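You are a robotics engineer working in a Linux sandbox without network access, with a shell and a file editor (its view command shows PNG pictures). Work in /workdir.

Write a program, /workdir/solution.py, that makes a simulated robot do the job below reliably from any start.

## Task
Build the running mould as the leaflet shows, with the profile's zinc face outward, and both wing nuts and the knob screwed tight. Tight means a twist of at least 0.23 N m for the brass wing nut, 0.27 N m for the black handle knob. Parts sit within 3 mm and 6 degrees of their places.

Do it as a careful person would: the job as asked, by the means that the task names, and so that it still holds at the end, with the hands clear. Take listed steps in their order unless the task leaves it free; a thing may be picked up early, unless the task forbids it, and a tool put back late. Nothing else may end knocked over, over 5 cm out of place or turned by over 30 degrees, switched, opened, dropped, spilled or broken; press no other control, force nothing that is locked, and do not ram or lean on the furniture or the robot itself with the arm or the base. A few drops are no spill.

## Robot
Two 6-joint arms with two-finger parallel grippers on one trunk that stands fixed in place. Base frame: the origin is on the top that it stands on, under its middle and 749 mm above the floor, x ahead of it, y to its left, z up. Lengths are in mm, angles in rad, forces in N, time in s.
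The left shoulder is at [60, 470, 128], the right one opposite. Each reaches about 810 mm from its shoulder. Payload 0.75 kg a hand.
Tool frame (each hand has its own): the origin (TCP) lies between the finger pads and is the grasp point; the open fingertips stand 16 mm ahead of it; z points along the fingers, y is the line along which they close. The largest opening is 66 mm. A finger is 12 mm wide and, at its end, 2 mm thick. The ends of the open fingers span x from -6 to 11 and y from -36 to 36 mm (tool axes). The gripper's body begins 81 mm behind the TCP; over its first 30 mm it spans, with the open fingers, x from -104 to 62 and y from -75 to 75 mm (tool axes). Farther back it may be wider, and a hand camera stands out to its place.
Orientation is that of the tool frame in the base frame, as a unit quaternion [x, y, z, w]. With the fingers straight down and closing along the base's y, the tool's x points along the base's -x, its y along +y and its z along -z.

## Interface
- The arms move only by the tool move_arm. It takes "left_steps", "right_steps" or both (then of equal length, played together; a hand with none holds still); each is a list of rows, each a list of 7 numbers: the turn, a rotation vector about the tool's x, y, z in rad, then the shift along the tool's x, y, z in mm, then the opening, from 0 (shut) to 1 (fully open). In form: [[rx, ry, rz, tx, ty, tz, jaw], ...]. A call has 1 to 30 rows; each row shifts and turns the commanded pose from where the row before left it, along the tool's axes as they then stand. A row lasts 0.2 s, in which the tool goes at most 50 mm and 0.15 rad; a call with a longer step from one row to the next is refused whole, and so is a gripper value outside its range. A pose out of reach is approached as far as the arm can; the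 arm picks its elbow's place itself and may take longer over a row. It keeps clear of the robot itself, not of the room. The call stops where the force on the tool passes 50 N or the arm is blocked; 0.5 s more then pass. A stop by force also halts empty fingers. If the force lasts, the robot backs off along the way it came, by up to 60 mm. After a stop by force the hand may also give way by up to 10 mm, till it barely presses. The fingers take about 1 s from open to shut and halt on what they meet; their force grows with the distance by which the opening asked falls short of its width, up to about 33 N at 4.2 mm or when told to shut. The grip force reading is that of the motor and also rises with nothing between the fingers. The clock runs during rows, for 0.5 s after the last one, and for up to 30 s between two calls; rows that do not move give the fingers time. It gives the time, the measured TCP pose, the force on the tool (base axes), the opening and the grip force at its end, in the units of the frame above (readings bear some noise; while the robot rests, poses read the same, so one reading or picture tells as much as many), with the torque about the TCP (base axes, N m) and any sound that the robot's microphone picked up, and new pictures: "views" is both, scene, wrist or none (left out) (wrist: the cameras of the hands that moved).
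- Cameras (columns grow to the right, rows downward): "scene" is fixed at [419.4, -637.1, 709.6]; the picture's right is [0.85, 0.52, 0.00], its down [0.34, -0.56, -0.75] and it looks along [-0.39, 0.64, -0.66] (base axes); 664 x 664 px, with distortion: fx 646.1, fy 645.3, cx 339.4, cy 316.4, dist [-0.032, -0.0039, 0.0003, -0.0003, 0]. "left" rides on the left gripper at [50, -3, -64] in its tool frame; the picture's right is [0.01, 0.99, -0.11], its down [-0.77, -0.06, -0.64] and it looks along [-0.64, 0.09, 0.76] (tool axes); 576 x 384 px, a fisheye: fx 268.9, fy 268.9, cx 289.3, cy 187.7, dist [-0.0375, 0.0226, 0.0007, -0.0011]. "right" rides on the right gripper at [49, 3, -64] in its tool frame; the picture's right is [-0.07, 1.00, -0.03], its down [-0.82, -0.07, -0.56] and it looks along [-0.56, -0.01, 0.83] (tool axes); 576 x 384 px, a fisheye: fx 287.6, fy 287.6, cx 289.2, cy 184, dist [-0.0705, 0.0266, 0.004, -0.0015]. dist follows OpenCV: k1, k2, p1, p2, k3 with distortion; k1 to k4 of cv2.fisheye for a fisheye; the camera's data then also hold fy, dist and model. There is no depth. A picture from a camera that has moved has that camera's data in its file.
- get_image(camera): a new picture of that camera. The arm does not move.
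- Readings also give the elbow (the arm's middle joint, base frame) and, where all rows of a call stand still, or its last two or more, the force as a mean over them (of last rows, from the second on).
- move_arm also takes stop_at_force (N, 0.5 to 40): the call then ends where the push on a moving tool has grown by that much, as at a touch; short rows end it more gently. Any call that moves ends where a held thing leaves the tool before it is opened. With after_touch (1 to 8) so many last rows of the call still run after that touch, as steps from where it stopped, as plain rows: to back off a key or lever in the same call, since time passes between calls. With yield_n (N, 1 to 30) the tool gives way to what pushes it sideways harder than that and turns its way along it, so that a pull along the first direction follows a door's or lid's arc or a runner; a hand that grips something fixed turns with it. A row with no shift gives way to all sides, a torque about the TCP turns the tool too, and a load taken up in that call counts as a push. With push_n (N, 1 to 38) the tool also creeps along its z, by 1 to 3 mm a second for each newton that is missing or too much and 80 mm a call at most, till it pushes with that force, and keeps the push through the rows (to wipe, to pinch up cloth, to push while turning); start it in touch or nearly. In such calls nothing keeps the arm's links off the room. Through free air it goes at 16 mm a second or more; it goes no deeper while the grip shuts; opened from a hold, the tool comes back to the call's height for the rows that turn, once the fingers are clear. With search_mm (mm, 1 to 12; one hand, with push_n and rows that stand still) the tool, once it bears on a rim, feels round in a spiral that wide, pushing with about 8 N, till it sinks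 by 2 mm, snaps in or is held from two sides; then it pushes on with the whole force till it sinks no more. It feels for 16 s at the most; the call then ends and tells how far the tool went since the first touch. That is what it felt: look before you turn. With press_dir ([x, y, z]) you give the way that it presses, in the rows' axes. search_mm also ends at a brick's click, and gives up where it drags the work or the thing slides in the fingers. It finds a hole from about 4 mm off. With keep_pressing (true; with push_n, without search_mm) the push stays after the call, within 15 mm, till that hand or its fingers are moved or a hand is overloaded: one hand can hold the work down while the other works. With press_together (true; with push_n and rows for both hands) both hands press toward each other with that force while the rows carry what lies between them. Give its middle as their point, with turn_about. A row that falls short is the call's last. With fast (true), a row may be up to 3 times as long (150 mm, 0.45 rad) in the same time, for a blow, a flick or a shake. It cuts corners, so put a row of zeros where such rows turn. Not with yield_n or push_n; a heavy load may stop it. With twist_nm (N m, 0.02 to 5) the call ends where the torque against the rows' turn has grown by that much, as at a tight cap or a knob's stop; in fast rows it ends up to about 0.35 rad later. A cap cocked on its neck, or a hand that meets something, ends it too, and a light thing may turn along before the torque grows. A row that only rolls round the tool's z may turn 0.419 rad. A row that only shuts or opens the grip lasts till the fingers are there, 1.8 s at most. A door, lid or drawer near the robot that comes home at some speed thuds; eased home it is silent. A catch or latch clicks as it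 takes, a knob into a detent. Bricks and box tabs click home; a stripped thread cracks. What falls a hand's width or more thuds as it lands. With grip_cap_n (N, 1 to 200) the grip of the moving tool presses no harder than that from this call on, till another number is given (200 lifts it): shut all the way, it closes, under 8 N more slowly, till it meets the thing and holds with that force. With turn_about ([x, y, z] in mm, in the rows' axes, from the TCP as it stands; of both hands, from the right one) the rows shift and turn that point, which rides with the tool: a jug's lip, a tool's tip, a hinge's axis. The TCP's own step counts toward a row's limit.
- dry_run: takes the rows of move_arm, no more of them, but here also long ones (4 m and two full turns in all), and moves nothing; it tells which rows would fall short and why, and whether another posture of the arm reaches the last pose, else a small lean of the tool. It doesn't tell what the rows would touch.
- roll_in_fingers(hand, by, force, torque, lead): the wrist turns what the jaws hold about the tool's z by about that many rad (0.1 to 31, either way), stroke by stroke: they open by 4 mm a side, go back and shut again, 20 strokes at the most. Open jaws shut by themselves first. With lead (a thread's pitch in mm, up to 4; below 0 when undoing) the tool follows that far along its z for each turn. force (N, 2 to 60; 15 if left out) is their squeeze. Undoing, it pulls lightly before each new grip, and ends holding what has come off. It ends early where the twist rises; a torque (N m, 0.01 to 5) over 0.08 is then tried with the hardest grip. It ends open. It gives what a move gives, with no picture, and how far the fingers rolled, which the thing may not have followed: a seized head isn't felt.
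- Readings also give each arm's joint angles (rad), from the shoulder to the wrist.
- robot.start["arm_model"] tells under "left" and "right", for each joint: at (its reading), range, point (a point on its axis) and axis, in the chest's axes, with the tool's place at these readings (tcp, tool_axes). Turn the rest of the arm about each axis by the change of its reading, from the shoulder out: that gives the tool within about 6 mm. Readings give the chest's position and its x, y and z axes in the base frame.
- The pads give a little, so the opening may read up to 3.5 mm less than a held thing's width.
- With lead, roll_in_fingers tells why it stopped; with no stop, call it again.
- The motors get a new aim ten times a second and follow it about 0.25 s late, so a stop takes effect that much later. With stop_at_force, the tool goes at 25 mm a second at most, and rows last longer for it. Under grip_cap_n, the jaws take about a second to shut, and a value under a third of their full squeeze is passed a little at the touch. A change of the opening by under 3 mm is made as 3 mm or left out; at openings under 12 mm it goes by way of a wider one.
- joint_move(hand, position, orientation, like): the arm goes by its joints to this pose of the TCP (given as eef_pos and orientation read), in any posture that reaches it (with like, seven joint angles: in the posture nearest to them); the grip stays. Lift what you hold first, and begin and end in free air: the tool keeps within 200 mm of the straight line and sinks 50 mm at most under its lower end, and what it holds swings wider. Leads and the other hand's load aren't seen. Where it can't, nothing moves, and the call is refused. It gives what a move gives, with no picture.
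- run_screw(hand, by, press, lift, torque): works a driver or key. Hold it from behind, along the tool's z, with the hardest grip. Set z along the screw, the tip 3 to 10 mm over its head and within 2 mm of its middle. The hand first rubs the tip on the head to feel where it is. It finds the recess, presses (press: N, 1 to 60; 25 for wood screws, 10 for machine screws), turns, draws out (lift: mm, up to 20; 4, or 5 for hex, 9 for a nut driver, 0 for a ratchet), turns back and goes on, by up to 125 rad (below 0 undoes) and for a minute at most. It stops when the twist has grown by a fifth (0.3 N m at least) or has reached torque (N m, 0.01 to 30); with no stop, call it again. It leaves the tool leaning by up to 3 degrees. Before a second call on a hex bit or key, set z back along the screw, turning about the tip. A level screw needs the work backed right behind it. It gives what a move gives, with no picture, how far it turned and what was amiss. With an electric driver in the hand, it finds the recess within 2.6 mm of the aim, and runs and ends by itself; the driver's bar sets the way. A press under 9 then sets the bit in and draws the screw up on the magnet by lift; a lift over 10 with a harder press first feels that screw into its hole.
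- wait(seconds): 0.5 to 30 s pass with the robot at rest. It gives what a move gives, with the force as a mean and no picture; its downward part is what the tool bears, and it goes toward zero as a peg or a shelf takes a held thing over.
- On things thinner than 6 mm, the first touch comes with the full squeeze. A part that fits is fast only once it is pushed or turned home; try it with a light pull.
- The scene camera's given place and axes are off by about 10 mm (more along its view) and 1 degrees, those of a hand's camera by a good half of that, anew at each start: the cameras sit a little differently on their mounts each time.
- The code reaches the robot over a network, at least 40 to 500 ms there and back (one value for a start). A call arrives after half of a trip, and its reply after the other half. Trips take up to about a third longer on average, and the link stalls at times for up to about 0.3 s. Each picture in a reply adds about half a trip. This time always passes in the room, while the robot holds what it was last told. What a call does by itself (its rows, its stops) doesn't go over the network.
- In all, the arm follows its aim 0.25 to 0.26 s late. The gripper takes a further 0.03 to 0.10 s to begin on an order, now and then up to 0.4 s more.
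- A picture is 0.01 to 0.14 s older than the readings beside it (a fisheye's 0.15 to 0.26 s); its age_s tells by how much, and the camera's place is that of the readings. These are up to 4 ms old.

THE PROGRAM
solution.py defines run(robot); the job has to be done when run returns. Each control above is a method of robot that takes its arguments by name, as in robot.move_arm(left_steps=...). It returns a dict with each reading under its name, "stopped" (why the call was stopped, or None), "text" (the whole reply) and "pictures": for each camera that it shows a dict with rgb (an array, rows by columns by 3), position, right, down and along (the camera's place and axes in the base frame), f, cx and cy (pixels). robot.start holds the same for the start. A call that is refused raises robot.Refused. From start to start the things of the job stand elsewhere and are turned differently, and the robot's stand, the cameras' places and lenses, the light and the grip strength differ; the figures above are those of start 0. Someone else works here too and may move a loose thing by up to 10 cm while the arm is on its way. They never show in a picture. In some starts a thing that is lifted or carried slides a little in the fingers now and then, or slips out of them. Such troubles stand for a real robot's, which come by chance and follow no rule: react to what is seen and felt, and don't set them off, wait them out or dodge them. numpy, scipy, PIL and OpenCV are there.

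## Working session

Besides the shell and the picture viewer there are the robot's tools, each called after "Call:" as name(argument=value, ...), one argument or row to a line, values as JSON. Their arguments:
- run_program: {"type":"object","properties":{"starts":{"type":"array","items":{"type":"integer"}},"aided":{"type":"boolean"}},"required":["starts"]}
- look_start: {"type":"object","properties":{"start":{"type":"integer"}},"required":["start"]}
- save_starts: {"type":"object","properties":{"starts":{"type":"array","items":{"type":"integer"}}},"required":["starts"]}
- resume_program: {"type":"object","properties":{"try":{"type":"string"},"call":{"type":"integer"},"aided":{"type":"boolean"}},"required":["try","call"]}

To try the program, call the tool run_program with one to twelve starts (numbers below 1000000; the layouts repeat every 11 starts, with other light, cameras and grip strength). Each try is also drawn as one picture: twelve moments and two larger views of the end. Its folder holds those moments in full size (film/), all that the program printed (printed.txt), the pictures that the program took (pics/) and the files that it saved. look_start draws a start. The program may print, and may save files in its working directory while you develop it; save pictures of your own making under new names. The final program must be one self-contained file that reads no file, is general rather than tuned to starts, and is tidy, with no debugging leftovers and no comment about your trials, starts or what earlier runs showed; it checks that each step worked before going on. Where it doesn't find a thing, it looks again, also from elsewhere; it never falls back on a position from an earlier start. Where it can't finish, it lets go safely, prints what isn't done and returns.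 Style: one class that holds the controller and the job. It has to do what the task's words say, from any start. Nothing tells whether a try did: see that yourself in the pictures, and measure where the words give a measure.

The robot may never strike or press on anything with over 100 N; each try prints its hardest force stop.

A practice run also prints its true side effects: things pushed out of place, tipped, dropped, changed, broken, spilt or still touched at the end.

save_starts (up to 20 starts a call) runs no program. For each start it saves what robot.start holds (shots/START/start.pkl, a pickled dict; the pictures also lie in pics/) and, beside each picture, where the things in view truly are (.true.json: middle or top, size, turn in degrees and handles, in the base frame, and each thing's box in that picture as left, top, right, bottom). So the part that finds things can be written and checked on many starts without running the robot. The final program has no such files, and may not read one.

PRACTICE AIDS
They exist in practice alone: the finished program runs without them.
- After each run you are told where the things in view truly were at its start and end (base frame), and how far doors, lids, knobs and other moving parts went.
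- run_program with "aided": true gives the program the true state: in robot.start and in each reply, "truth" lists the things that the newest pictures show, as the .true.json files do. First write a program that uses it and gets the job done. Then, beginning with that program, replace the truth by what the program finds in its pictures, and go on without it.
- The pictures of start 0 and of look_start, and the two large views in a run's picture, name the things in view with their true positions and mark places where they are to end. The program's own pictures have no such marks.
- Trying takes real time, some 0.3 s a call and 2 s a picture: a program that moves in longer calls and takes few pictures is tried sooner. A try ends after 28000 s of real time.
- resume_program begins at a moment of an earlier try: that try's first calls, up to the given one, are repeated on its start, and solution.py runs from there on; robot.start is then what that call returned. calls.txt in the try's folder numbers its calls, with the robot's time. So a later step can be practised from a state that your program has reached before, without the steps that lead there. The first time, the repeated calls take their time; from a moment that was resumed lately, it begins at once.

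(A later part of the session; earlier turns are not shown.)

```bash
cd /workdir && cat src/10_motion.py src/11_sight.py
```

```text
class MouldBuilder:
    """The controller of both arms, and the job."""

    def __init__(self, robot):
        self.robot, self.reply = robot, robot.start
        self.arms = [self.new_arm("left", 1), self.new_arm("right", -1)]
        self.fixtures = [Record(solid=ARM_BASE, pose=arm.shoulder) for arm in self.arms]
        self.parts, self.mould, self.site, self.held_off = [], [], [], {}
        self.bench, self.bench_edges, self.scale = 0.0, None, 1.0

    def new_arm(self, name, side):
        shoulder = at(60, 470 * side, 128)
        arm = Record(name=name, shoulder=shoulder, base=shoulder, mirror=np.array([-side, 1, 1, -side, 1, -side]),
                     errors=np.zeros((4, 6)), lead=SLACK / 4, opening=OPEN, held=None, grip=None, load=0.0)
        arm.aim = self.reading(arm)
        arm.q = self.joints(arm)
        arm.lens, arm.field = self.reply["pictures"][name], None
        arm.bracket = arm.mount = inv(arm.aim) @ camera_pose(arm.lens)
        return arm

    # ------------------------------------------------------------ readings

    def other(self, arm):
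        return self.arms[arm is self.arms[0]]

    def nearest(self, point):
        return min(self.arms, key=lambda arm: norm(arm.base[:3, 3] - point))

    def reading(self, arm):
        turn = Rotation.from_quat(self.reply[arm.name + "_orientation"]).as_matrix()
        return rigid(turn, self.reply[arm.name + "_eef_pos"])

    def joints(self, arm):
        return true_joints(arm.errors, inverse(inv(arm.shoulder) @ self.reading(arm)), arm.load)

    def tool(self, arm):
        return arm.base @ forward(self.joints(arm))

    def gap(self, arm):
        return self.reply[arm.name + "_finger_gap"]

    def push(self, arm):
        return self.reply[arm.name + "_ft_force"][2]

    def twist(self, arm):
        return -self.reading(arm)[:3, 2] @ self.reply[arm.name + "_ft_torque"]

    # ------------------------------------------------------------ planning

    def posture(self, arm, tool):
        """Joint angles that bring the tool to a pose, or None."""
        q = inverse(inv(arm.base) @ tool)
        return q if self.allowed(arm, q) else None

    def allowed(self, arm, q):
        within = all(np.all((LOW < angles) & (angles < HIGH)) for angles in (q, q - arm.errors[0]))
        return within and (rot(1, q[1]) @ UPPER_ARM)[0] + FOREARM * np.sin(q[1] + q[2]) > 95

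    def balls(self, arm, q, gap=None):
        balls = arm_balls(q, max(self.gap(arm), arm.opening) if gap is None else gap)
        balls[:, :3] = carry(arm.base, balls[:, :3])
        return balls

    def room(self, balls, skip=(), others=MAST_BALLS):
        """Least distance of the balls from other balls and from all things but those to skip."""
        room = min(60, apart(balls, others))
        for thing in self.fixtures + self.parts:
            local = (balls[:, :3] - thing.pose[:3, 3]) @ thing.pose[:3, :3]
            near = balls[np.maximum(thing.solid.low - local, local - thing.solid.high).max(1) - balls[:, 3] < room]
            if len(near) and not among(thing, skip):
                room = min(room, (distance_to(thing, near[:, :3]) - near[:, 3]).min())
        return room

    def clearance(self, arm, q):
        """Least distance of an arm and its load from everything else."""
        balls, other = self.balls(arm, q), self.other(arm)
        balls, upper_arm = balls[:-4], balls[-4:]
        if arm.held:
            balls = np.vstack([cloud(arm.held.solid, arm.base @ forward(q) @ arm.grip), balls])
        others = np.vstack([MAST_BALLS, self.balls(other, other.q) + (0, 0, 0, 15)])
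        return min(apart(balls[:-6], upper_arm), (balls[:, 2] - balls[:, 3]).min() - self.bench,
                   self.room(balls, [arm.held], others))

    def route(self, arm, goal):
        """Postures that lead to the goal with room to spare, or None."""
        ends = [(q, self.clearance(arm, q) - 1) for q in (arm.q, goal)]

        def free(a, b):
            shares = np.linspace(0, 1, 3 + int(stride(b - a) / 15))
            for q in a + (b - a) * RANDOM.permutation(shares)[:, None]:
                if self.clearance(arm, q) < min(MARGIN, *(room + 0.08 * stride(q - end) for end, room in ends)):
                    return False
            return True

        if free(arm.q, goal):
            return [goal]
        trees = [[[arm.q]], [[goal]]]
        for attempt in range(900):
            own, others = trees[attempt % 2], trees[1 - attempt % 2]
            way = own[RANDOM.integers(len(own)) * (attempt > 160)]
            raised = inverse(at(z=RANDOM.uniform(20, min(60 + 2 * attempt, 300)) / len(way)**2) @ forward(way[-1]))
            way = way + [raised + RANDOM.normal(size=6) * min(0.004 * attempt, 0.4) * (1, 1, 1, 1, 1, 2)]
            if self.allowed(arm, way[-1]) and free(*way[-2:]):
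                for partner in others[:1] + sorted(others[1:], key=lambda other: stride(other[-1] - way[-1]))[:5]:
                    if free(way[-1], partner[-1]):
                        return (partner + way[::-1] if attempt % 2 else way + partner[::-1])[1:]
                own.append(way)
        return None

    # ------------------------------------------------------------ motion

    def command(self, arm, q):
        """The pose to ask for, so that the joints come to rest at q."""
        return arm.shoulder @ forward(q - arm.errors[0] - (arm.errors[1] + SAG) * weight_torque(q, arm.load))

    def rows(self, arm, aims):
        steps = [differ(inv(a) @ b, np.eye(4)) for a, b in zip([arm.aim] + aims, aims)]
        return [[*step[3:].tolist(), *step[:3].tolist(), arm.opening / OPEN] for step in steps]

    def send(self, arm, rows, **options):
        self.reply = self.robot.move_arm(**{arm.name + "_steps": rows}, **options)
        return self.reply["stopped"]

    def hindered(self, arm):
        """Whether the last call was stopped, other than by the empty fingers coming free of a part."""
        stopped = self.reply["stopped"]
        return bool(stopped and (arm.held or "left the tool" not in stopped))

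    def play(self, arm, postures, **options):
        """Runs one row for each posture; returns whether the arm got through."""
        while postures:
            aims = [self.command(arm, q) for q in postures[:30]]
            last = len(aims) - 1
            if self.send(arm, self.rows(arm, aims), **options):
                last = np.argmin([stride(q - arm.lead - self.joints(arm)) for q in postures[:30]])
            arm.q, arm.aim, postures = postures[last], aims[last], postures[last + 1:]
            if self.hindered(arm):
                return False
        return True

    def roll(self, arm, goal, pace, **options):
        """Turns the last joint to an angle; returns whether it got there."""
        for attempt in range(3):
            angle = float(goal - arm.q[5])
            count = min(30, int(abs(angle) / pace) + 1)
            stopped = self.send(arm, [[0, 0, angle / count, 0, 0, 0, arm.opening / OPEN]] * count, **options)
            if stopped:
                angle = self.joints(arm)[5] - arm.q[5]
            arm.q, arm.aim = arm.q + angle * ROLL, arm.aim @ at(yaw=angle)
            if not stopped or self.hindered(arm):
                break
        return not stopped

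    def sweep(self, arm, a, b):
        """Rows from one posture to another that begin and end gently."""
        tools = [forward(q) for q in np.linspace(a, b, 9)]
        steps = np.array([differ(one, two) for one, two in zip(tools, tools[1:])])
        count = 8 * max(norm(steps[:, :3], axis=1).max() / (22 if arm.held else 34), norm(steps[:, 3:], axis=1).max() / 0.135)
        pace = np.r_[0.3, 0.7, np.ones(max(0, int(count) - 1)), 0.7, 0.3]
        return list(a + (b - a) * (pace.cumsum() / pace.sum())[:, None])

    def glide(self, arm, postures):
        rows = []
        for a, b in zip([arm.q] + postures, postures):
            rows += self.sweep(arm, a, b) + [b] if stride(b - a) > 0 else [b]
        if not self.play(arm, rows):
            raise RuntimeError(f"the {arm.name} arm was stopped on its way")
        self.hop(arm, arm.q)

    def travel(self, arm, goal):
        route = self.route(arm, goal)
        if route is None:
            raise RuntimeError(f"the {arm.name} arm finds no free way")
        self.glide(arm, route)

    def hop(self, arm, q):
        """A short move by the joints, which also rids the commanded pose of the errors that rows have added up."""
        aim = self.command(arm, q)
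        try:
            self.reply = self.robot.joint_move(hand=arm.name, position=aim[:3, 3].tolist(),
                                               orientation=Rotation.from_matrix(aim[:3, :3]).as_quat().tolist(),
                                               like=self.reply[arm.name + "_joint angles"])
            arm.q, arm.aim = q, aim
        except self.robot.Refused:
            self.play(arm, self.sweep(arm, arm.q, q))
        if self.reply["stopped"]:
            raise RuntimeError(f"the {arm.name} arm was stopped")

    def park(self, arm):
        if stride(arm.q - PARKED * arm.mirror) > 0:
            self.travel(arm, PARKED * arm.mirror)


    # ------------------------------------------------------------ sight

    def imagine(self, arm, q):
        """The view from a posture, without its picture."""
        other = self.other(arm)
        balls = np.vstack([MAST_BALLS, self.balls(arm, q)[-10:], self.balls(other, self.joints(other))[-19:]])
        return Record(arm=arm, lens=arm.lens, mask=arm.field, slope=None, gap=self.gap(arm),
                      T=arm.base @ forward(q) @ arm.mount, doubt=np.repeat([0.5, 0.0015], 3), balls=balls,
                      screens=self.fixtures + fingers(self.tool(other), self.gap(other)))

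    def look(self, arm):
        self.reply = self.robot.wait(seconds=0.5)
        arm.lens = self.robot.get_image(camera=arm.name)["pictures"][arm.name]
        view = self.imagine(arm, true_joints(arm.errors, joint_readings(arm, arm.lens), arm.load))
        prepare(view)
        return view

    def vantages(self, arm, target, distance, rise, count):
        """Free postures from which a hand's camera faces a target, within these distances and elevations."""
        arm.field = open_field(arm.lens, arm.mount, self.gap(arm))
        found = []
        for attempt in range(4000):
            along = rot(2, RANDOM.uniform(0, 2 * np.pi)) @ rot(1, RANDOM.uniform(*rise))[:, 0]
            right = unit(np.cross(along, UP))
            turn = np.column_stack([right, np.cross(along, right), along]) @ rot(2, RANDOM.uniform(0, 2 * np.pi))
            eye = target - along * (RANDOM.uniform(*distance) + attempt / 40)
            q = self.posture(arm, rigid(turn @ rot(0, -0.25), eye) @ inv(arm.mount))
            if q is not None and q[2] > 0.6 and abs(q[3]) < 1.7 and self.clearance(arm, q) > MARGIN + 8:
                found.append(q)
                if len(found) == count:
                    break
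        return found

    def visit(self, arm, postures):
        """Goes to the first of the postures to which there is a way."""
        for q in postures[:4]:
            route = self.route(arm, q)
            if route:
                self.glide(arm, route)
                return True
        return False

    def resting(self, parts, shift=2.0, turn=0.015, give=1.0):
        """Parts that stand on the bench together, as a body to fit."""
        first = parts[0]
        foot = self.bench + self.scale * first.kind.foot
        level = at(*first.pose[:2, 3], foot, yaw_of(first.pose)) @ inv(first.pose)
        for part in parts:
            part.pose = level @ part.pose
        lean = 0.02 if first.kind.foot else 0.0015 * give
        turn *= 12 if first.name == "nut" else 1
        return Record(parts=parts, pivot=at(*middle(first)[:2], foot, yaw_of(first.pose)), step=np.zeros(6),
                      spread=np.array([shift, shift, 0.5 * give, lean, lean, turn]), loose=np.array([1, 1, 0, 0, 0, 1]))

    def gripped(self, arm):
        """The part in a hand, as a body to fit: it may slide and swing between the pads."""
        arm.held.pose = self.tool(arm) @ arm.grip
        spread = np.array([2, 0.5, 2, 0.015, 0.05, 0.15 if arm.held.name == "nut" else 0.015])
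        return Record(parts=[arm.held], pivot=self.tool(arm) @ PADS, step=np.zeros(6), spread=spread,
                      loose=np.array([0.5, 0, 0.5, 0, 1, 0]))

    def follow(self, views, body):
        """Fits a body near where it is believed to be; returns how well the pictures bear that out."""
        start, results = [part.pose for part in body.parts], []
        for smears in ((), (3, 1.5, 1)):
            place(body.parts, start)
            hunt(views, body, self.parts, smears)
            fit(views, [body], self.parts)
            results.append((support(views, body.parts, self.parts), [part.pose for part in body.parts], body.step))
        merit, poses, body.step = max(results, key=lambda result: result[0])
        place(body.parts, poses)
        return merit

    def track(self, views, body):
        """Follows a body, seeking ever more widely till it is well borne out; returns whether it was found."""
        start, spread, least = [part.pose for part in body.parts], body.spread, body.parts[0].kind.least
        results = [(0.75 * least, start, np.zeros(6))]
        for width in (1, 3, 3, 7, 7):
            body.spread = spread * width**body.loose
            results.append((self.follow(views, body) - 0.02 * (width - 1), [part.pose for part in body.parts], body.step))
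            place(body.parts, start)
            if results[-1][0] > 1.4 * least:
                break
        _, poses, body.step = max(results, key=lambda result: result[0])
        place(body.parts, poses)
        return poses is not start

    def guesses(self, part, views, low, high):
        """Lists of poses at which a part may stand, the likeliest first."""
        foot = self.bench + self.scale * part.kind.foot
        if part.name == "plate":
            block = self.named("block")[0]
            yield [block.pose @ at(x * self.scale, 0, 0, turn) for x in (-15, 15) for turn in HALF_TURNS]
            return
        rivals = self.fixtures + [other for other in self.parts if other is not part and not other.kind.foot
                                  and not (part.kind.foot and other.name == "block")]
        for poses in sightings(views, part.solid, self.scale * part.kind.rim, foot, low, high, part.kind.guesses):
            centre = middle(Record(solid=part.solid, pose=poses[0]))
            if norm(centre[:2]) > 45 and all(distance_to(thing, centre[None]) > 4 for thing in rivals):
                yield poses

    def find(self, part, views, low=(-230, -460), high=(410, 460)):
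        """Seeks a part in a rectangle of the bench; returns whether it is there."""
        best = (-1, part.pose)
        for poses in islice(self.guesses(part, views, low, high), 6):
            near = sorted(views, key=lambda view: norm(view.T[:2, 3] - poses[0][:2, 3]))[:12]
            for part.pose in poses:
                best = max(best, (self.follow(near, self.resting([part])), part.pose), key=lambda trial: trial[0])
            if best[0] > 1.4 * part.kind.least:
                break
        part.pose = best[1]
        return best[0] > part.kind.least

    def gauge(self, views):
        """Finds the size of the parts, roughly, by a brace."""
        brace, trials = new_part("brace", 1), []
        for (pose,) in list(islice(self.guesses(brace, views, (-230, -460), (410, 460)), 2)):
            for scale in np.arange(0.88, 1.13, 0.02):
                brace = new_part("brace", scale, pose)
                body = self.resting([brace])
                body.spread[0] = 8
                hunt(views, body, [])
                trials.append((support(views, [brace], []), scale))
        self.scale = max(trials, default=(0, 1.0))[1]

    def overlook(self, target):
        """Views from high over a place, taken by the nearest free hand."""
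        arm = min(self.arms, key=lambda arm: (arm.held is not None, norm(arm.base[:3, 3] - target)))
        if not self.other(arm).held:
            self.park(self.other(arm))
        views = []
        for _ in range(4):
            postures = self.vantages(arm, np.r_[target[:2], 30], (260, 320), (1.05, 1.5), 12)
            postures.sort(key=lambda q: -min((stride(q - joint_readings(arm, view.lens)) for view in views), default=0))
            if self.visit(arm, postures):
                views.append(self.look(arm))
        return views

    def relocate(self, part):
        """Looks for a part that isn't where it was believed to be: round that place, then all over the bench."""
        centre = middle(part)
        if not (self.find(part, self.overlook(centre), centre[:2] - 270, centre[:2] + 270)
                or self.find(part, self.survey())):
            raise RuntimeError(f"the {part.name} is nowhere to be seen")

    def survey(self):
        views = []
        for arm in self.arms:
            self.park(arm)
        for arm in self.arms:
            for q in SURVEY * arm.mirror:
                self.glide(arm, [q])
                views.append(self.look(arm))
                views[-1].bracket = inv(self.reading(arm)) @ camera_pose(arm.lens)
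            self.park(arm)
        return views

    def calibrate(self, views):
        """Finds the arms' errors, the bench and the leaflet; returns whether the bench's grain sufficed."""
        for arm in self.arms:
            seats = [differ(view.bracket, arm.bracket) for view in views if view.arm is arm]
            arm.bracket = nudge(arm.bracket, np.median(seats, 0))
        self.bench, marks = adjust(self.arms, views)
        if len(marks) < 500:
            return False
        self.bench_edges = ConvexHull(marks).equations
        for arm in self.arms:
            arm.q = self.joints(arm)
        for view in views:
            prepare(view)
            view.doubt = np.repeat([0.1, 0.0003], 3)
        self.fixtures.append(Record(solid=LEAFLET, pose=leaflet_foot(views, self.bench) @ LEAFLET_LEAN))
        return True

    def take_stock(self, views):
        """Finds all parts and their size."""
        self.gauge(views)
        for name in ("brace", "brace", "slipper", "stock", "block", "pin", "plate", "knob", "nut", "nut"):
            part = new_part(name, self.scale)
            if not self.find(part, views):
                self.relocate(part)
            self.parts.append(part)
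        large = [part for part in self.parts if part.name in ("brace", "slipper", "stock")]
        self.scale *= fit(views, [self.resting([part]) for part in large], self.parts, resize=True)[1]
        for part in self.parts:
            part.solid = resized(SHAPES[part.name], self.scale)
        fit(views, [self.resting([part]) for part in self.parts], self.parts)

    def named(self, name):
        return [part for part in self.parts if part.name == name and not among(part, self.mould)]
```

```bash
cd /workdir && cat src/12_plan.py
```

```text
    # ------------------------------------------------------------ choosing grips and places

    def sized(self, pose):
        return rigid(pose[:3, :3], self.scale * pose[:3, 3])

    def seat(self, step):
        """Where a step's part belongs, as the slipper and the stock now stand."""
        hosts = self.mould + self.site[len(self.mould):]
        a, b = (carry(hosts[host].pose @ self.sized(step.seat), (self.scale * x, 0, 0))
                for host, x in zip(step.hosts, (-HOLES, HOLES)))
        return at(*(a + b) / 2, np.arctan2(b[1] - a[1], b[0] - a[0]))

    def grasps(self, part):
        """Tool poses in the part's frame, each with a mark against it."""
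        for (rank, hold), spin, tilt in product(enumerate(part.kind.holds), part.kind.spins, part.kind.tilts):
            tips = rigid(rot(2, spin) @ DOWN @ rot(1, tilt), self.scale * np.array(hold) + (0, 0, 5 * abs(tilt)))
            yield tips @ at(-part.kind.off, 0, -TIPS), 0.15 * ((rank + 1) // 2) + 1.5 * abs(tilt)

    def awkwardness(self, arm, tool, part, lift, turns=(0,)):
        """How hard it is to bring a hand straight down to a pose at a part, and turn it there: from 0 to infinity."""
        low, high = self.posture(arm, at(z=5) @ tool), self.posture(arm, at(z=lift) @ tool)
        if low is None or high is None or stride(low - high) > 250 + 2 * lift:
            return np.inf
        turned = [low + turn * ROLL for turn in turns]
        if not (self.allowed(arm, turned[0]) and self.allowed(arm, turned[-1])):
            return np.inf
        gap = self.scale * part.kind.width + 2 * SIDE_GAP
        room = self.room(np.vstack([self.balls(arm, q, gap)[:-4] for q in turned + [(low + high) / 2, high]]), [part],
                         MAST_BALLS + (0, 0, 0, 12))
        if room < 0 or self.meets_base(arm, low):
            return np.inf
        return 5 * max(0, 0.9 - high[2])**2 + max(0, abs(low[5]) - 2.6) + 3 * np.exp(-room / 1.5)

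    def meets_base(self, arm, q):
        """Whether the robot would hold the hand off the arm's own base in this posture, or just beyond it."""
        tool, key = forward(q), (arm.name, *q.round(2))
        near = norm(tool[:2, 3]) < 215 or (-280 < tool[0, 3] < 0 and abs(tool[1, 3]) < 175)
        if near and key not in self.held_off:
            beyond = inverse(at(*-8 * unit(tool[:2, 3]), -10) @ tool)
            way = [self.command(arm, q) for q in np.linspace(arm.q, beyond, 12)]
            self.held_off[key] = "last pose" in self.robot.dry_run(**{arm.name + "_steps": self.rows(arm, way)})["text"]
        return self.held_off.get(key, False)

    def plan(self, part, seats, lift=0, arms=None):
        """The best way to take a part where it stands and lower it onto one of the seats, or None."""
        best, known = Record(cost=99), {}

        def rate(arm, tool, lift):
            key = (arm.name, lift, *tool.round(2).ravel())
            if key not in known:
                known[key] = self.awkwardness(arm, tool, part, lift)
            return known[key]

        for (grasp, mark), arm in product(sorted(self.grasps(part), key=lambda pair: pair[1]), arms or self.arms):
            wrist = carry(grasp, (0, 0, -HAND)) + lift * UP
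            for seat in seats if mark < best.cost - 0.1 else ():
                if norm(carry(seat, wrist) - arm.base[:3, 3]) < REACH:
                    cost = mark + rate(arm, part.pose @ grasp, 60)
                    cost += rate(arm, seat @ grasp, lift + 25) if cost < best.cost - 0.1 else np.inf
                    if cost < best.cost:
                        best = Record(cost=cost, part=part, arm=arm, grasp=grasp, seat=seat)
        return best if best.cost < 99 else None

    def plan_step(self, step, part, arms=None):
        seats = [self.seat(step) @ at(z=step.release, yaw=turn) for turn in part.kind.alike]
        return self.plan(part, seats, self.scale * step.entries[0] - step.release, arms)

    def plan_screwing(self, step, part):
        """Which hand turns a part on its stud, from which posture, and how the other holds a brace; or None."""
        stud, best, stroke = self.seat(step), Record(cost=99), np.linspace(0, STROKE + 0.3, 7)
        holds = sorted(((brace, grasp, mark / 4 + 2 * np.exp(-norm((brace.pose @ grasp - stud)[:2, 3]) / 60))
                        for brace in self.mould if brace.name == "brace" for grasp, mark in self.grasps(brace)),
                       key=lambda hold: hold[2])
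        for arm in self.arms:
            helper, turns = self.other(arm), []
            for yaw in ANY_TURN:
                tool = stud @ rigid(rot(2, yaw) @ DOWN, (0, 0, TIPS + self.scale * part.kind.holds[0][2] + 3.5))
                if (cost := self.awkwardness(arm, tool, part, 40, stroke)) < best.cost:
                    q = inverse(inv(arm.base) @ tool)
                    turns.append((cost, tool, np.vstack([self.balls(arm, q + turn * ROLL, OPEN) for turn in stroke])))
            for brace, grasp, mark in holds if turns else ():
                if mark + min(turn[0] for turn in turns) < best.cost - 0.1:
                    mark += self.awkwardness(helper, brace.pose @ grasp, brace, 45)
                    for cost, tool, swept in turns if mark < best.cost else ():
                        room = apart(self.balls(helper, inverse(inv(helper.base) @ brace.pose @ grasp), 26), swept)
                        if room > 15 and (cost := cost + mark + 2 * np.exp(-room / 12)) < best.cost:
                            best = Record(cost=cost, arm=arm, start=inv(stud) @ tool, hold=Record(arm=helper, part=brace, grasp=grasp))
        return best if best.cost < 99 else None

    def on_bench(self, points):
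        """How far points lie within the part of the bench that was seen."""
        return -(points[..., :2] @ self.bench_edges[:, :2].T + self.bench_edges[:, 2]).max(-1)

    def stake_out(self, pose):
        self.site = [new_part(name, self.scale, pose) for name in ("slipper", "stock")]

    def in_the_way(self, part):
        """Whether a loose part stands on the site, or so near that the mould would keep the hand from it."""
        if part.name not in ("stock", "brace", "nut", "knob") or among(part, self.mould):
            return False
        site = self.site[:1] if part.name == "stock" else self.site
        return any(distance_to(thing, carry(part.pose, part.solid.spots)).min() < 10
                   or distance_to(thing, middle(part)[None]) < 48 for thing in site)

    def plan_aside(self, part, step=None):
        """A plan that sets a part down clear of the site, and where it can be taken to a step's seat; or None."""
        home, spots, fitting = part.pose, [], []
        shoulder = self.nearest(middle(part)).base[:2, 3]
        for x, y, yaw in RANDOM.uniform((-120, -340, 0), (340, 340, 2 * np.pi), (700, 3)):
            part.pose, far = at(x, y, self.bench, yaw), norm((x, y) - shoulder)
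            balls = cloud(part.solid, part.pose)
            if far < 680 and self.on_bench(balls).min() > 15 and abs(balls[:, 1]).max() < 355 and not self.in_the_way(part):
                spots.append((min(45, self.room(balls, [part])) - max(0, far - 560) / 8, part.pose))
        for room, part.pose in sorted(spots, key=lambda spot: -spot[0]):
            if room > 5 and len(fitting) < 12 and (not step or (onward := self.plan_step(step, part)) and onward.cost < 2.5):
                fitting.append(part.pose)
        part.pose = home
        return self.plan(part, fitting)

    def plan_drag(self, part, step):
        """A plan that draws a brace by one end away from an arm's base, to where it can be picked up; or None."""
        home, spots = part.pose, []
        away = unit((middle(part) - self.nearest(middle(part)).base[:3, 3]) * (1, 1, 0))
        for length, turn in product((70, 100, 130), (0, 0.5, -0.5, 1, -1, 1.5, -1.5)):
            way = [at(*share * length * rot(2, turn) @ away) @ home for share in (0.25, 0.5, 0.75, 1)]
            balls, part.pose = np.vstack([cloud(part.solid, pose) for pose in way]), way[-1]
            if self.room(balls, [part]) > 5 and self.on_bench(middle(part)) > 50 and (onward := self.plan_step(step, part)):
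                spots.append((onward.cost + length / 500, part.pose))
        part.pose, part.kind = home, BRACE_END
        plan = next(filter(None, (self.plan(part, [spot]) for _, spot in sorted(spots, key=lambda spot: spot[0]))), None)
        part.kind = KINDS[part.name]
        return plan

    def rehearsal(self, site):
        """The costs, one by one, of building the mould with the slipper at this pose."""
        slipper, hands = self.named("slipper")[0], {part.name: self.nearest(middle(part)) for part in self.parts}
        for part in filter(self.in_the_way, self.parts):
            part.pose = AWAY
            yield 1 + (part.name != "nut")
        if site is not slipper.pose:
            yield 1.5 + price(self.plan(slipper, [site]))
        slipper.pose, self.mould = site, [slipper]
        for step in STEPS:
            plan = cheapest(self.plan_step(step, part) for part in self.named(step.kind))
            if plan is None:
                part = min(self.named(step.kind), key=lambda part: part.pose[2, 3])
                yield np.inf if part.kind.foot else part.pose is not AWAY
                part.pose = self.seat(step)
                plan = self.plan_step(step, part, [hands[part.name]])
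            if plan is None:
                yield 4
                plan = self.plan_step(step, part)
            yield price(plan)
            plan.part.pose = plan.seat
            self.mould.append(plan.part)
            if step.twist:
                yield price(self.plan_screwing(step, plan.part))

    def rehearse(self, site, limit):
        """What it would cost to build the mould at a site, reckoned no further than the limit."""
        poses, total = [part.pose for part in self.parts], 0
        self.stake_out(site)
        for cost in self.rehearsal(site):
            if (total := total + cost) >= limit:
                break
        place(self.parts, poses)
        self.mould = []
        return total

    def choose_site(self):
        """A pose for the slipper at which the mould has room and every part can be brought to it."""
        slipper = self.named("slipper")[0]
        sites = np.array([at(x, y, self.bench, yaw) for x, y, yaw in product(
            range(-40, 341, 15), range(-180, 181, 15), np.radians(range(0, 360, 10)))])

        def spread_out(points):
            return self.scale * np.array(points) @ sites[:, :3, :3].transpose(0, 2, 1) + sites[:, None, :3, 3]

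        def strain(points, name, reach):
            shoulder = self.nearest(middle(self.named(name)[0])).base[:3, 3]
            return ((norm((spread_out(points) - shoulder)[..., :2], axis=2) - reach).clip(0) / 50)**2

        cost = (strain([(0, 0, 0), (70, -12, 0)], "pin", 500).sum(1)
                + strain([(82, 44, 0), (82, -44, 0)], "brace", 520).clip(0, 1.2).sum(1)
                + strain([(0, STUD_Y, 0), (0, -STUD_Y, 0), (STUD_X, 0, 0)], "knob", 480).clip(0, 1.2).sum(1))
        feet = spread_out([(0, 100, 0), (0, -100, 0), (216, 0, 0)])
        studs = spread_out([(0, STUD_Y, 0), (0, -STUD_Y, 0), (STUD_X, 0, 0), (70, 0, 0)])
        keep = (cost < 7) & (self.on_bench(feet).min(1) > 0) & (norm(studs[..., :2], axis=2).min(1) > 85)
        sites, cost = sites[keep], cost[keep]
        border = spread_out([(x, y, 10) for x in (-20, 20) for y in range(-110, 111, 20)]
                            + [(x, y, 10) for x in range(-42, 229, 18) for y in (9, -9 - 14 * (x > 0))])
        room = norm(border[..., :2], axis=2).min(1) - 63
        for thing in self.fixtures + self.named("block"):
            room = np.minimum(room, distance_to(thing, border.reshape(-1, 3)).reshape(border.shape[:2]).min(1))
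        tight = np.where(room > 6, 2 * np.exp(-room / 10), np.inf)
        for part in self.named("nut") + self.named("brace") + self.named("knob"):
            cost += norm((border - middle(part))[..., :2], axis=2).min(1) < 48
        order = np.argsort(cost + tight + RANDOM.uniform(0, 0.7, len(cost)))
        trials, best = [(tight[k], sites[k]) for k in order[:300] if tight[k] < np.inf], (np.inf, None)
        self.stake_out(slipper.pose)
        if self.room(cloud(self.site[1].solid, slipper.pose), [p for p in self.parts if p.name != "block"]) > 20:
            trials.insert(0, (0, slipper.pose))
        for rank, (mark, site) in enumerate(trials):
            if rank < 100 or best[0] > 8:
                best = min(best, (mark + self.rehearse(site, best[0] - mark + 0.01), site), key=lambda trial: trial[0])
        if best[1] is None:
            raise RuntimeError("there is no room to build the mould")
        self.stake_out(best[1])
        return best[1]
```

```bash
cd /workdir && cat src/13_hand.py src/14_build.py src/99_run.py; cat dev/r1.py dev/log.py dev/dbg.py
```

```text
    # ------------------------------------------------------------ fine motion

    def line(self, arm, shift, pace):
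        """Postures that lead straight on from where the tool is, each as far ahead as the joints' friction asks."""
        start, lead = self.tool(arm), -np.sign(shift[2]) * PITCH * arm.lead
        return [inverse(inv(arm.base) @ at(*point) @ start) + lead
                for point in np.linspace(0, shift, 2 + int(norm(shift) / pace))[1:]]

    def rise(self, arm, lift):
        self.play(arm, self.line(arm, lift * UP, 6))

    def jaws(self, arm, opening):
        arm.opening = min(opening, OPEN)
        self.play(arm, [arm.q] * 4)

    def settle(self, arm, tool, keys, tolerance):
        """Comes down to a pose afresh until, for all the joints' friction, key points of the tool are over their places."""
        goal = inverse(inv(arm.base) @ tool)
        back = inverse(inv(arm.base) @ at(z=12) @ tool) - SLACK
        for attempt in range(10):
            self.hop(arm, back + arm.lead)
            self.hop(arm, goal + arm.lead)
            miss = goal - self.joints(arm)
            off = carry(self.tool(arm), keys) - carry(tool, keys)
            self.note("settle", off[:, :2].ravel(), differ(self.tool(arm), tool)[2:] * (1, 1e3, 1e3, 1e3), miss * 1e3, arm.lead * 1e3, self.reply["t"])
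            if norm(off[:, :2], axis=1).max() < tolerance * (1 + attempt / 8) and norm(miss) < 0.03 * tolerance * (1 + attempt / 8):
                return
            arm.lead = (arm.lead + miss * max(0.4, 0.8 - attempt / 5)).clip(-0.04, 0.04)
        raise RuntimeError(f"the {arm.name} hand doesn't get to its place")

    def lower(self, arm, height, force):
        """Lowers the tool in short steps to a height, or till it pushes with this force; returns how far short it is."""
        top, idle = self.tool(arm)[2, 3], max(self.push(arm), 3 - 10 * arm.load)
        way, sunk, easy = self.line(arm, (min(height - top, 0) - 15) * UP, 0.5), 0, arm.q
        while (short := self.tool(arm)[2, 3] - height) > 0.7 and (sunk := sunk + int(np.clip(2 * short, 3, 10))) < len(way):
            self.hop(arm, way[sunk - 1])
            self.note("lower", self.tool(arm)[:3, 3] - (0, 0, height), np.array(self.reply[arm.name + "_ft_force"]))
            if self.push(arm) < idle + 3:
                easy = arm.q
            elif self.push(arm) > idle + force:
                self.hop(arm, easy)
                break
        return self.tool(arm)[2, 3] - height

    def approach(self, arm, tool):
        """Travels to a little way over a pose."""
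        for lift in (25, 15, 5):
            q = self.posture(arm, at(z=lift) @ tool)
            if q is not None and q[2] > 0.55:
                return self.travel(arm, q)
        raise RuntimeError(f"the {arm.name} arm can't reach its work")

    # ------------------------------------------------------------ handling

    def own_view(self, arm):
        """A view whose camera is taken as exact, so that things are placed as this hand will meet them."""
        view = self.look(arm)
        view.doubt = view.doubt / 100
        return view

    def straddle(self, plan, parts):
        """Lowers the open fingers round a part that stands with these parts; returns whether they got there."""
        arm, part = plan.arm, plan.part
        clear = at(z=min(38, part.solid.high[2] - carry(plan.grasp, (0, 0, TIPS))[2] + 8))
        arm.opening = OPEN
        self.approach(arm, clear @ part.pose @ plan.grasp)
        for tolerance in (1.5, 0.6):
            if not self.track([self.own_view(arm)], self.resting(parts, give=2)):
                return False
            self.settle(arm, clear @ part.pose @ plan.grasp, [(0, 0, TIPS)], tolerance)
        self.jaws(arm, self.scale * part.kind.width + 2 * (abs(inv(plan.grasp)[1, 3]) + SIDE_GAP))
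        if self.lower(arm, (part.pose @ plan.grasp)[2, 3], 6) < 4:
            return True
        self.rise(arm, 45)
        return False

    def shut_on(self, arm, part):
        self.jaws(arm, 0)
        self.note("grip", self.gap(arm), self.scale * part.kind.width, self.reply[arm.name + "_grip_force"])
        return -5 < self.gap(arm) - self.scale * part.kind.width < 2

    def take(self, plan):
        """Picks a part up; returns whether it is in the hand."""
        arm, part = plan.arm, plan.part
        self.park(self.other(arm))
        if not self.straddle(plan, [part]):
            return False
        if self.shut_on(arm, part):
            slid = differ(inv(self.tool(arm)) @ part.pose @ plan.grasp, at()) * (1, 0, 1, 0, 1, 0)
            arm.held, arm.grip, arm.load = part, nudge(at(), slid) @ inv(plan.grasp), part.kind.mass * self.scale**3
            self.rise(arm, 45)
        else:
            self.let_go(arm)
        return self.holding(arm)

    def holding(self, arm):
        if arm.held and self.gap(arm) < max(0.8, self.scale * arm.held.kind.width - 5):
            arm.held, arm.load = None, 0.0
        return arm.held is not None

    def let_go(self, arm):
        self.jaws(arm, self.gap(arm) + 2 * SIDE_GAP + 3)
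        arm.held, arm.load = None, 0.0
        self.rise(arm, 45)
        self.jaws(arm, OPEN)

    def check_grip(self, arm):
        if not (self.holding(arm) and self.track([self.own_view(arm)], self.gripped(arm))):
            raise RuntimeError("the part has slipped in the fingers")
        arm.grip = inv(self.tool(arm)) @ arm.held.pose

    def put_down(self, arm, spot):
        part = arm.held
        self.check_grip(arm)
        self.approach(arm, at(z=12) @ spot @ inv(arm.grip))
        self.check_grip(arm)
        tool = spot @ inv(arm.grip)
        self.settle(arm, at(z=12) @ tool, [(0, 0, TIPS)], 1.5)
        self.lower(arm, tool[2, 3] - 4, 6)
        self.let_go(arm)
        return self.track([self.look(arm)], self.resting([part]))

    def drag(self, plan):
        """Slides a part along the bench; returns whether it got to its place."""
        arm, part = plan.arm, plan.part
        self.park(self.other(arm))
        if not self.straddle(plan, [part]):
            return False
        if self.shut_on(arm, part):
            self.rise(arm, 6)
            self.play(arm, self.line(arm, (plan.seat - part.pose)[:3, 3], 6))
            part.pose = plan.seat
        self.let_go(arm)
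        return self.track([self.look(arm)], self.resting([part]))

    def post_watcher(self, arm, keys):
        """Brings the other hand to where its camera best shows how the held part stands to the mould."""
        arm.held.pose = self.tool(arm) @ arm.grip
        watcher, poses = self.other(arm), [part.pose for part in self.parts]
        if watcher.opening < OPEN:
            self.jaws(watcher, OPEN)
        points = carry(arm.held.pose, keys)
        arm.field = open_field(arm.lens, arm.mount, self.gap(arm))

        def uncertainty(q):
            bodies = [self.gripped(arm), self.resting(self.mould, give=2)]
            covariance = fit([self.imagine(arm, self.joints(arm)), self.imagine(watcher, q)], bodies, self.parts, (2,))[0]
            place(self.parts, poses)
            rates = np.hstack([sign * body_rates(Record(points=points.repeat(3, 0), rates=np.tile(np.diag([1, 1, 0.5]), (len(points), 1))),
                                                 body.pivot) for sign, body in zip((1, -1), bodies)])
            return np.trace(rates @ covariance @ rates.T)

        postures = self.vantages(watcher, points.mean(0), (110, 200), (0.2, 0.9), 24)
        return self.visit(watcher, sorted(postures, key=uncertainty))

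    def measure(self, arm, part):
        """Finds the mould, and a part in the hand or newly on the mould, in new pictures of both hands."""
        views = [self.own_view(arm), self.look(self.other(arm))]
        bodies = [self.gripped(arm) if arm.held else mounted(part, part.pose, 3), self.resting(self.mould, give=2)]
        for body in bodies:
            if not self.track(views, body):
                raise RuntimeError(f"the {body.parts[0].name} isn't where it was")
        fit(views, bodies, self.parts, (3, 2))
        seats = [self.mould[0].pose] + [self.seat(step) for step in STEPS]
        fit(views, bodies[:1] + list(map(mounted, self.mould, seats)), self.parts, (2, 2))
        if arm.held:
            arm.grip = inv(self.tool(arm)) @ part.pose

    def offsets(self, step, part):
        """How far a part's key points are from their places in the mould."""
        keys, pose = self.scale * np.array(part.kind.keys), inv(self.seat(step)) @ part.pose
        return min((carry(pose @ at(yaw=turn), keys) - keys for turn in part.kind.alike), key=norm)

    def insert(self, step, plan):
        """Lowers the held part onto its seat, and looks at each entry whether it has gone in."""
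        arm, part, entries = plan.arm, plan.part, self.scale * np.array(step.entries)
        keys, aim = self.scale * np.array(part.kind.keys), np.array([0, step.aside])
        turn = min(part.kind.alike, key=lambda turn: abs(wrap(yaw_of(self.seat(step)) + turn - yaw_of(plan.seat))))

        def tool(lift):
            return self.seat(step) @ at(*aim, lift, turn) @ inv(arm.grip)

        def offsets():
            self.measure(arm, part)
            self.note("off", self.offsets(step, part), differ(part.pose, self.seat(step) @ at(yaw=turn))[3:] * 1e3)
            return self.offsets(step, part)

        def sinks(lift, under):
            self.lower(arm, tool(lift)[2, 3], 8)
            return offsets()[:, 2].max() < under

        self.check_grip(arm)
        self.approach(arm, tool(entries[0] + 8))
        self.settle(arm, tool(entries[0] + 12), carry(arm.grip, keys), 1.5)
        self.post_watcher(arm, keys)
        for attempt in range(5):
            for _ in range(5):
                if norm(offsets()[:, :2] - aim, axis=1).max() < 0.6:
                    break
                self.settle(arm, tool(entries[0] + 8), carry(arm.grip, keys), 0.45)
            if all(sinks(entry - 8, entry - 2.5) for entry in entries) and (step.twist or sinks(step.release or -2, step.release + 8)):
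                return
            off = self.offsets(step, part)
            aim = aim - 0.6 * (off[:, :2].mean(0) - (0, step.aside)).clip(-1.5, 1.5)
            self.rise(arm, entries[0] + 12 - off[:, 2].min())
        raise RuntimeError(f"the {step.name} doesn't go in")

    # ------------------------------------------------------------ screwing

    def tighten(self, arm, idle, twist):
        """Turns on with the hardest grip, a little at a time; returns whether the part bore well over this twist."""
        self.jaws(arm, 0)
        borne = [0]
        while len(borne) < 25 and max(borne) < 2 * twist:
            self.roll(arm, arm.q[5] + 0.012, 0.02)
            borne.append(self.twist(arm) - idle)
        self.note("tight", self.gap(arm), float(idle), np.array(borne) * 10, self.tool(self.other(arm))[:3, 3])
        return max(borne) > 1.35 * twist

    def run_down(self, arm, part, start, twist):
        """Turns a part stroke by stroke, each from the same posture, till it is tight; returns whether it is."""
        self.jaws(arm, OPEN - 10)
        self.roll(arm, arm.q[5] + 0.1, 0.05)
        idle, stops = [self.twist(arm)], 0
        while len(idle) < 30 and stops < 4:
            self.jaws(arm, self.scale * part.kind.width + part.kind.fork)
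            if self.roll(arm, start[5] + STROKE, 0.12, twist_nm=0.2):
                self.note("stroke", self.tool(arm)[:3, 3] - (arm.base @ forward(start))[:3, 3], self.gap(arm), self.twist(arm), np.array(self.reply[arm.name + "_ft_force"]), self.tool(self.other(arm))[:3, 3], self.reply["t"])
                idle.append(self.twist(arm))
                self.jaws(arm, OPEN - 10)
                self.roll(arm, start[5], 0.39)
                arm.q = arm.q + 0.5 * (start - self.joints(arm)) * (1 - ROLL)
            elif self.tighten(arm, np.median(idle), twist):
                return True
            else:
                stops += 1
        return False

    def screw(self, step, part):
        """Screws a part down its stud while the other hand holds the mould by a brace; returns whether it is tight."""
        plan = self.plan_screwing(step, part)
        if plan is None:
            raise RuntimeError(f"the hands have no room to screw the {step.name}")
        arm, helper = plan.arm, plan.hold.arm
        self.note("screwing", arm.name, plan.cost, plan.hold.grasp[:3, 3], np.degrees(np.arccos(-plan.hold.grasp[2, 2])))
        start = self.seat(step) @ plan.start
        ahead = (yaw_of(start) - yaw_of(part.pose)) % np.pi * (part.name == "nut")
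        fork = Record(arm=arm, part=part, grasp=inv(part.pose) @ start @ at(yaw=ahead))
        self.park(arm)
        if not (self.straddle(plan.hold, self.mould + [part]) and self.shut_on(helper, plan.hold.part)
                and self.straddle(fork, self.mould + [part])):
            raise RuntimeError(f"the hands don't get to the {step.name}")
        self.hop(arm, self.joints(arm))
        tight = self.run_down(arm, part, inverse(inv(arm.base) @ self.seat(step) @ plan.start), step.twist)
        part.pose = at(*self.seat(step)[:3, 3], yaw_of(self.tool(arm)) + 0.5)
        self.jaws(arm, OPEN - 20)
        self.let_go(arm)
        self.let_go(helper)
        self.measure(arm, part)
        return tight

    # ------------------------------------------------------------ the build

    def set_up(self):
        for arm in self.arms:
            self.hop(arm, arm.q)
        views = self.survey()
        if not self.calibrate(views):
            raise RuntimeError("the bench's grain doesn't show")
        self.take_stock(views)

    def shift(self, part, planner):
        """Moves a part to another place on the bench."""
        for attempt in range(4):
            plan = planner(part)
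            if plan and self.take(plan) and self.put_down(plan.arm, plan.seat):
                return
            self.relocate(part)
        raise RuntimeError(f"the {part.name} can't be moved")

    def lay_slipper(self):
        site, slipper = self.choose_site(), self.named("slipper")[0]
        for part in filter(self.in_the_way, self.parts):
            self.shift(part, self.plan_aside)
        if site is not slipper.pose:
            self.shift(slipper, lambda part: self.plan(part, [site]))
        self.mould = [slipper]
        self.stake_out(slipper.pose)

    def bring_within_reach(self, part, step):
        plan = part.name == "brace" and self.plan_drag(part, step)
        if not plan:
            self.shift(part, lambda part: self.plan_aside(part, step))
        elif not self.drag(plan):
            self.relocate(part)

    def fetch(self, step):
        for attempt in range(5):
            plan = cheapest(self.plan_step(step, part) for part in self.named(step.kind))
            if plan is None:
                self.bring_within_reach(self.named(step.kind)[-attempt % len(self.named(step.kind))], step)
            elif self.take(plan):
                return plan
            else:
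                self.relocate(plan.part)
        raise RuntimeError(f"the {step.name} can't be picked up")

    def mount(self, step):
        plan = self.fetch(step)
        self.insert(step, plan)
        self.let_go(plan.arm)
        self.measure(plan.arm, plan.part)
        self.note("released", self.offsets(step, plan.part))
        if step.twist and not self.screw(step, plan.part):
            raise RuntimeError(f"the {step.name} doesn't get tight")
        self.note("seated", self.offsets(step, plan.part))
        self.mould.append(plan.part)

def run(robot):
    import pickle
    m = MouldBuilder(robot)
    views = m.survey()
    m.robot = None
    pickle.dump((m.__dict__, views), open("survey.pkl", "wb"))
def run(robot):
    m=MouldBuilder(Spy(robot))
    try:
        m.set_up();m.lay_slipper()
        for st in STEPS: m.mount(st)
        for a in m.arms: m.park(a)
        print('done')
    except Exception:
        import traceback;t=traceback.format_exc();print(t.splitlines()[-1]);open('err.txt','w').write(t)
        ckpt(m,'failed')
        for a in m.arms: m.note('gap',m.gap(a));_snap(m,[m.look(a)],'fail')
    import resource;m.note('rss',resource.getrusage(0).ru_maxrss//1024)
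"""logging hooks for dev runs"""
def _fmt(x):
    if isinstance(x,np.ndarray): return '['+' '.join('%.1f'%v for v in x.ravel())+']'
    return '%.2f'%x if isinstance(x,float) else str(x)
def _note(m,*a): print(' ',getattr(m.robot,'n',0),*map(_fmt,a),file=open('log.txt','a'))
MouldBuilder.note=_note
def _snap(m,views,tag,show=None):
    n=getattr(m.robot,'n',0)
    _pk.dump((dict(m.__dict__,robot=None,views=None,reply={k:x for k,x in m.reply.items() if k!='pictures'}),[slim(v) for v in views]),open(f'v_{n}_{tag}.pkl','wb'))
_follow=MouldBuilder.follow
def _f(m,views,body,*a,**k):
    p=body.parts[0].pose
    if len(views)<3: _snap(m,views,body.parts[0].name)
    r=_follow(m,views,body,*a,**k)
    if len(views)<3: m.note('follow',body.parts[0].name,len(views),float(r),body.step*DEG)
    return r
MouldBuilder.follow=_f
hook('find',lambda m,r,p,*a:m.note('find',p.name,r,xyzt(p.pose)))
hook('calibrate',lambda m,r,V:m.note('bench',m.bench))
hook('take_stock',lambda m,r,V:m.note('scale',float(m.scale)))
hook('choose_site',lambda m,r:m.note('site',xyzt(r)))
hook('take',lambda m,r,pl:m.note('take',pl.part.name,r,pl.arm.name,'tilt',np.degrees(np.arccos(-pl.grasp[2,2])),pl.cost))
hook('post_watcher',lambda m,r,arm,k:m.note('watcher',r,(m.tool(m.other(arm))@m.other(arm).mount)[:3,3]-carry(arm.held.pose,k).mean(0)))
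hook('set_up',lambda m,r:ckpt(m,'set_up'))
hook('lay_slipper',lambda m,r:ckpt(m,'slipper'))
hook('insert',lambda m,r,st,pl:ckpt(m,'inserted '+st.name))
hook('mount',lambda m,r,st:ckpt(m,st.name))
hook('drag',lambda m,r,pl:m.note('drag',r,xyzt(pl.seat),xyzt(pl.part.pose),pl.grasp[:3,3]))
_screw=MouldBuilder.screw
def _s(m,*a): ckpt(m,'before screw');return _screw(m,*a)
MouldBuilder.screw=_s
_seen={}
def _truth(m,r,arm):
    for t in getattr(m.robot,'truth',None) or []:
        v=np.array(t['centre']+[t['tilt']]);L=_seen.setdefault(t['name'].split()[-1],[])
        if not any(abs(v-w).max()<4 for w in L[-(2 if t['name'][-3:] in('nut','ace') else 1)*2:]):
            L.append(v);m.note('TRUE',t['name'].split()[-1],t['centre'],'yaw',t['yaw'],'tilt',t['tilt'])
hook('look',_truth)
import fcntl as _fc
_calibrate=MouldBuilder.calibrate;_lock=[]
def _c(m,V):
    if not _lock: f=open('/workdir/dev/lock%d'%(_os.getpid()%3),'w');_fc.flock(f,_fc.LOCK_EX);_lock.append(f)
    return _calibrate(m,V)
MouldBuilder.calibrate=_c
hook('set_up',lambda m,r:_lock and _lock.pop().close())
"""development hooks: logging, overlays, checkpoints.  exec'd after the sources."""
import pickle as _pk, time as _time, os as _os
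from PIL import Image as _Image
np.set_printoptions(precision=2, suppress=True, linewidth=200)
DEG=np.array([1,1,1,57.3,57.3,57.3])
def draw(v,parts,k=2,show=None):
    im=cv2.resize((255*(v.lens['rgb']/255)**.7*(.7+.3*v.mask[...,None])).astype(np.uint8),None,fx=k,fy=k,interpolation=cv2.INTER_CUBIC)
    for e in outlines([v],show or parts,parts):
        for p in ((e.pixels+.5)*k-.5).round().astype(int): im[p[1],p[0]]=(0,255,255)
    return im
def slim(v): return Record(**{k:x for k,x in vars(v).items() if k not in('tone','slope','edges','mask')})
class Spy:
    def __init__(s,r,n=0): s.r=r;s.n=n;s.Refused=r.Refused;s.start=r.start;s.truth=None
    def __getattr__(s,k):
        def f(**a):
            s.n+=1
            try: r=getattr(s.r,k)(**a)
            except s.Refused as e: print('   refused',s.n,k,str(e)[:200],file=open('log.txt','a'));raise
            s.truth=r.get('truth',s.truth)
            if r.get('stopped') and 'as much as was asked' not in r['stopped']: print('   !',s.n,k,r['stopped'][:200],file=open('log.txt','a'))
            extra=[l for l in r['text'].split('\n') if not l.startswith(('t:','left','right','chest','stopped','truth'))]
            if extra and k not in('get_image','dry_run'): print('   ?',s.n,k,' | '.join(extra)[:300],file=open('log.txt','a'))
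            return r
        return f
def hook(name,after):
    f=getattr(MouldBuilder,name)
    def g(self,*a,**k):
        r=f(self,*a,**k);after(self,r,*a,**k);return r
    setattr(MouldBuilder,name,g)
def xyzt(T): return np.r_[T[:3,3],np.degrees(yaw_of(T))].round(1)
def ckpt(m,tag):
    d=dict(m.__dict__,robot=None,views=None);_pk.dump((d,m.robot.n),open(f'ck_{m.robot.n}.pkl','wb'));m.note('== checkpoint',tag,'t',m.reply['t'],'cpu %.0f'%_time.process_time())
def restore(robot,f):
    d,n=_pk.load(open(f,'rb'));m=MouldBuilder.__new__(MouldBuilder);m.__dict__=d;m.robot=Spy(robot,n) if robot else None
    m.__dict__.setdefault('held_off',{})
    for p in m.parts: p.kind=KINDS[p.name];p.solid=resized(SHAPES[p.name],m.scale)
    return m
```

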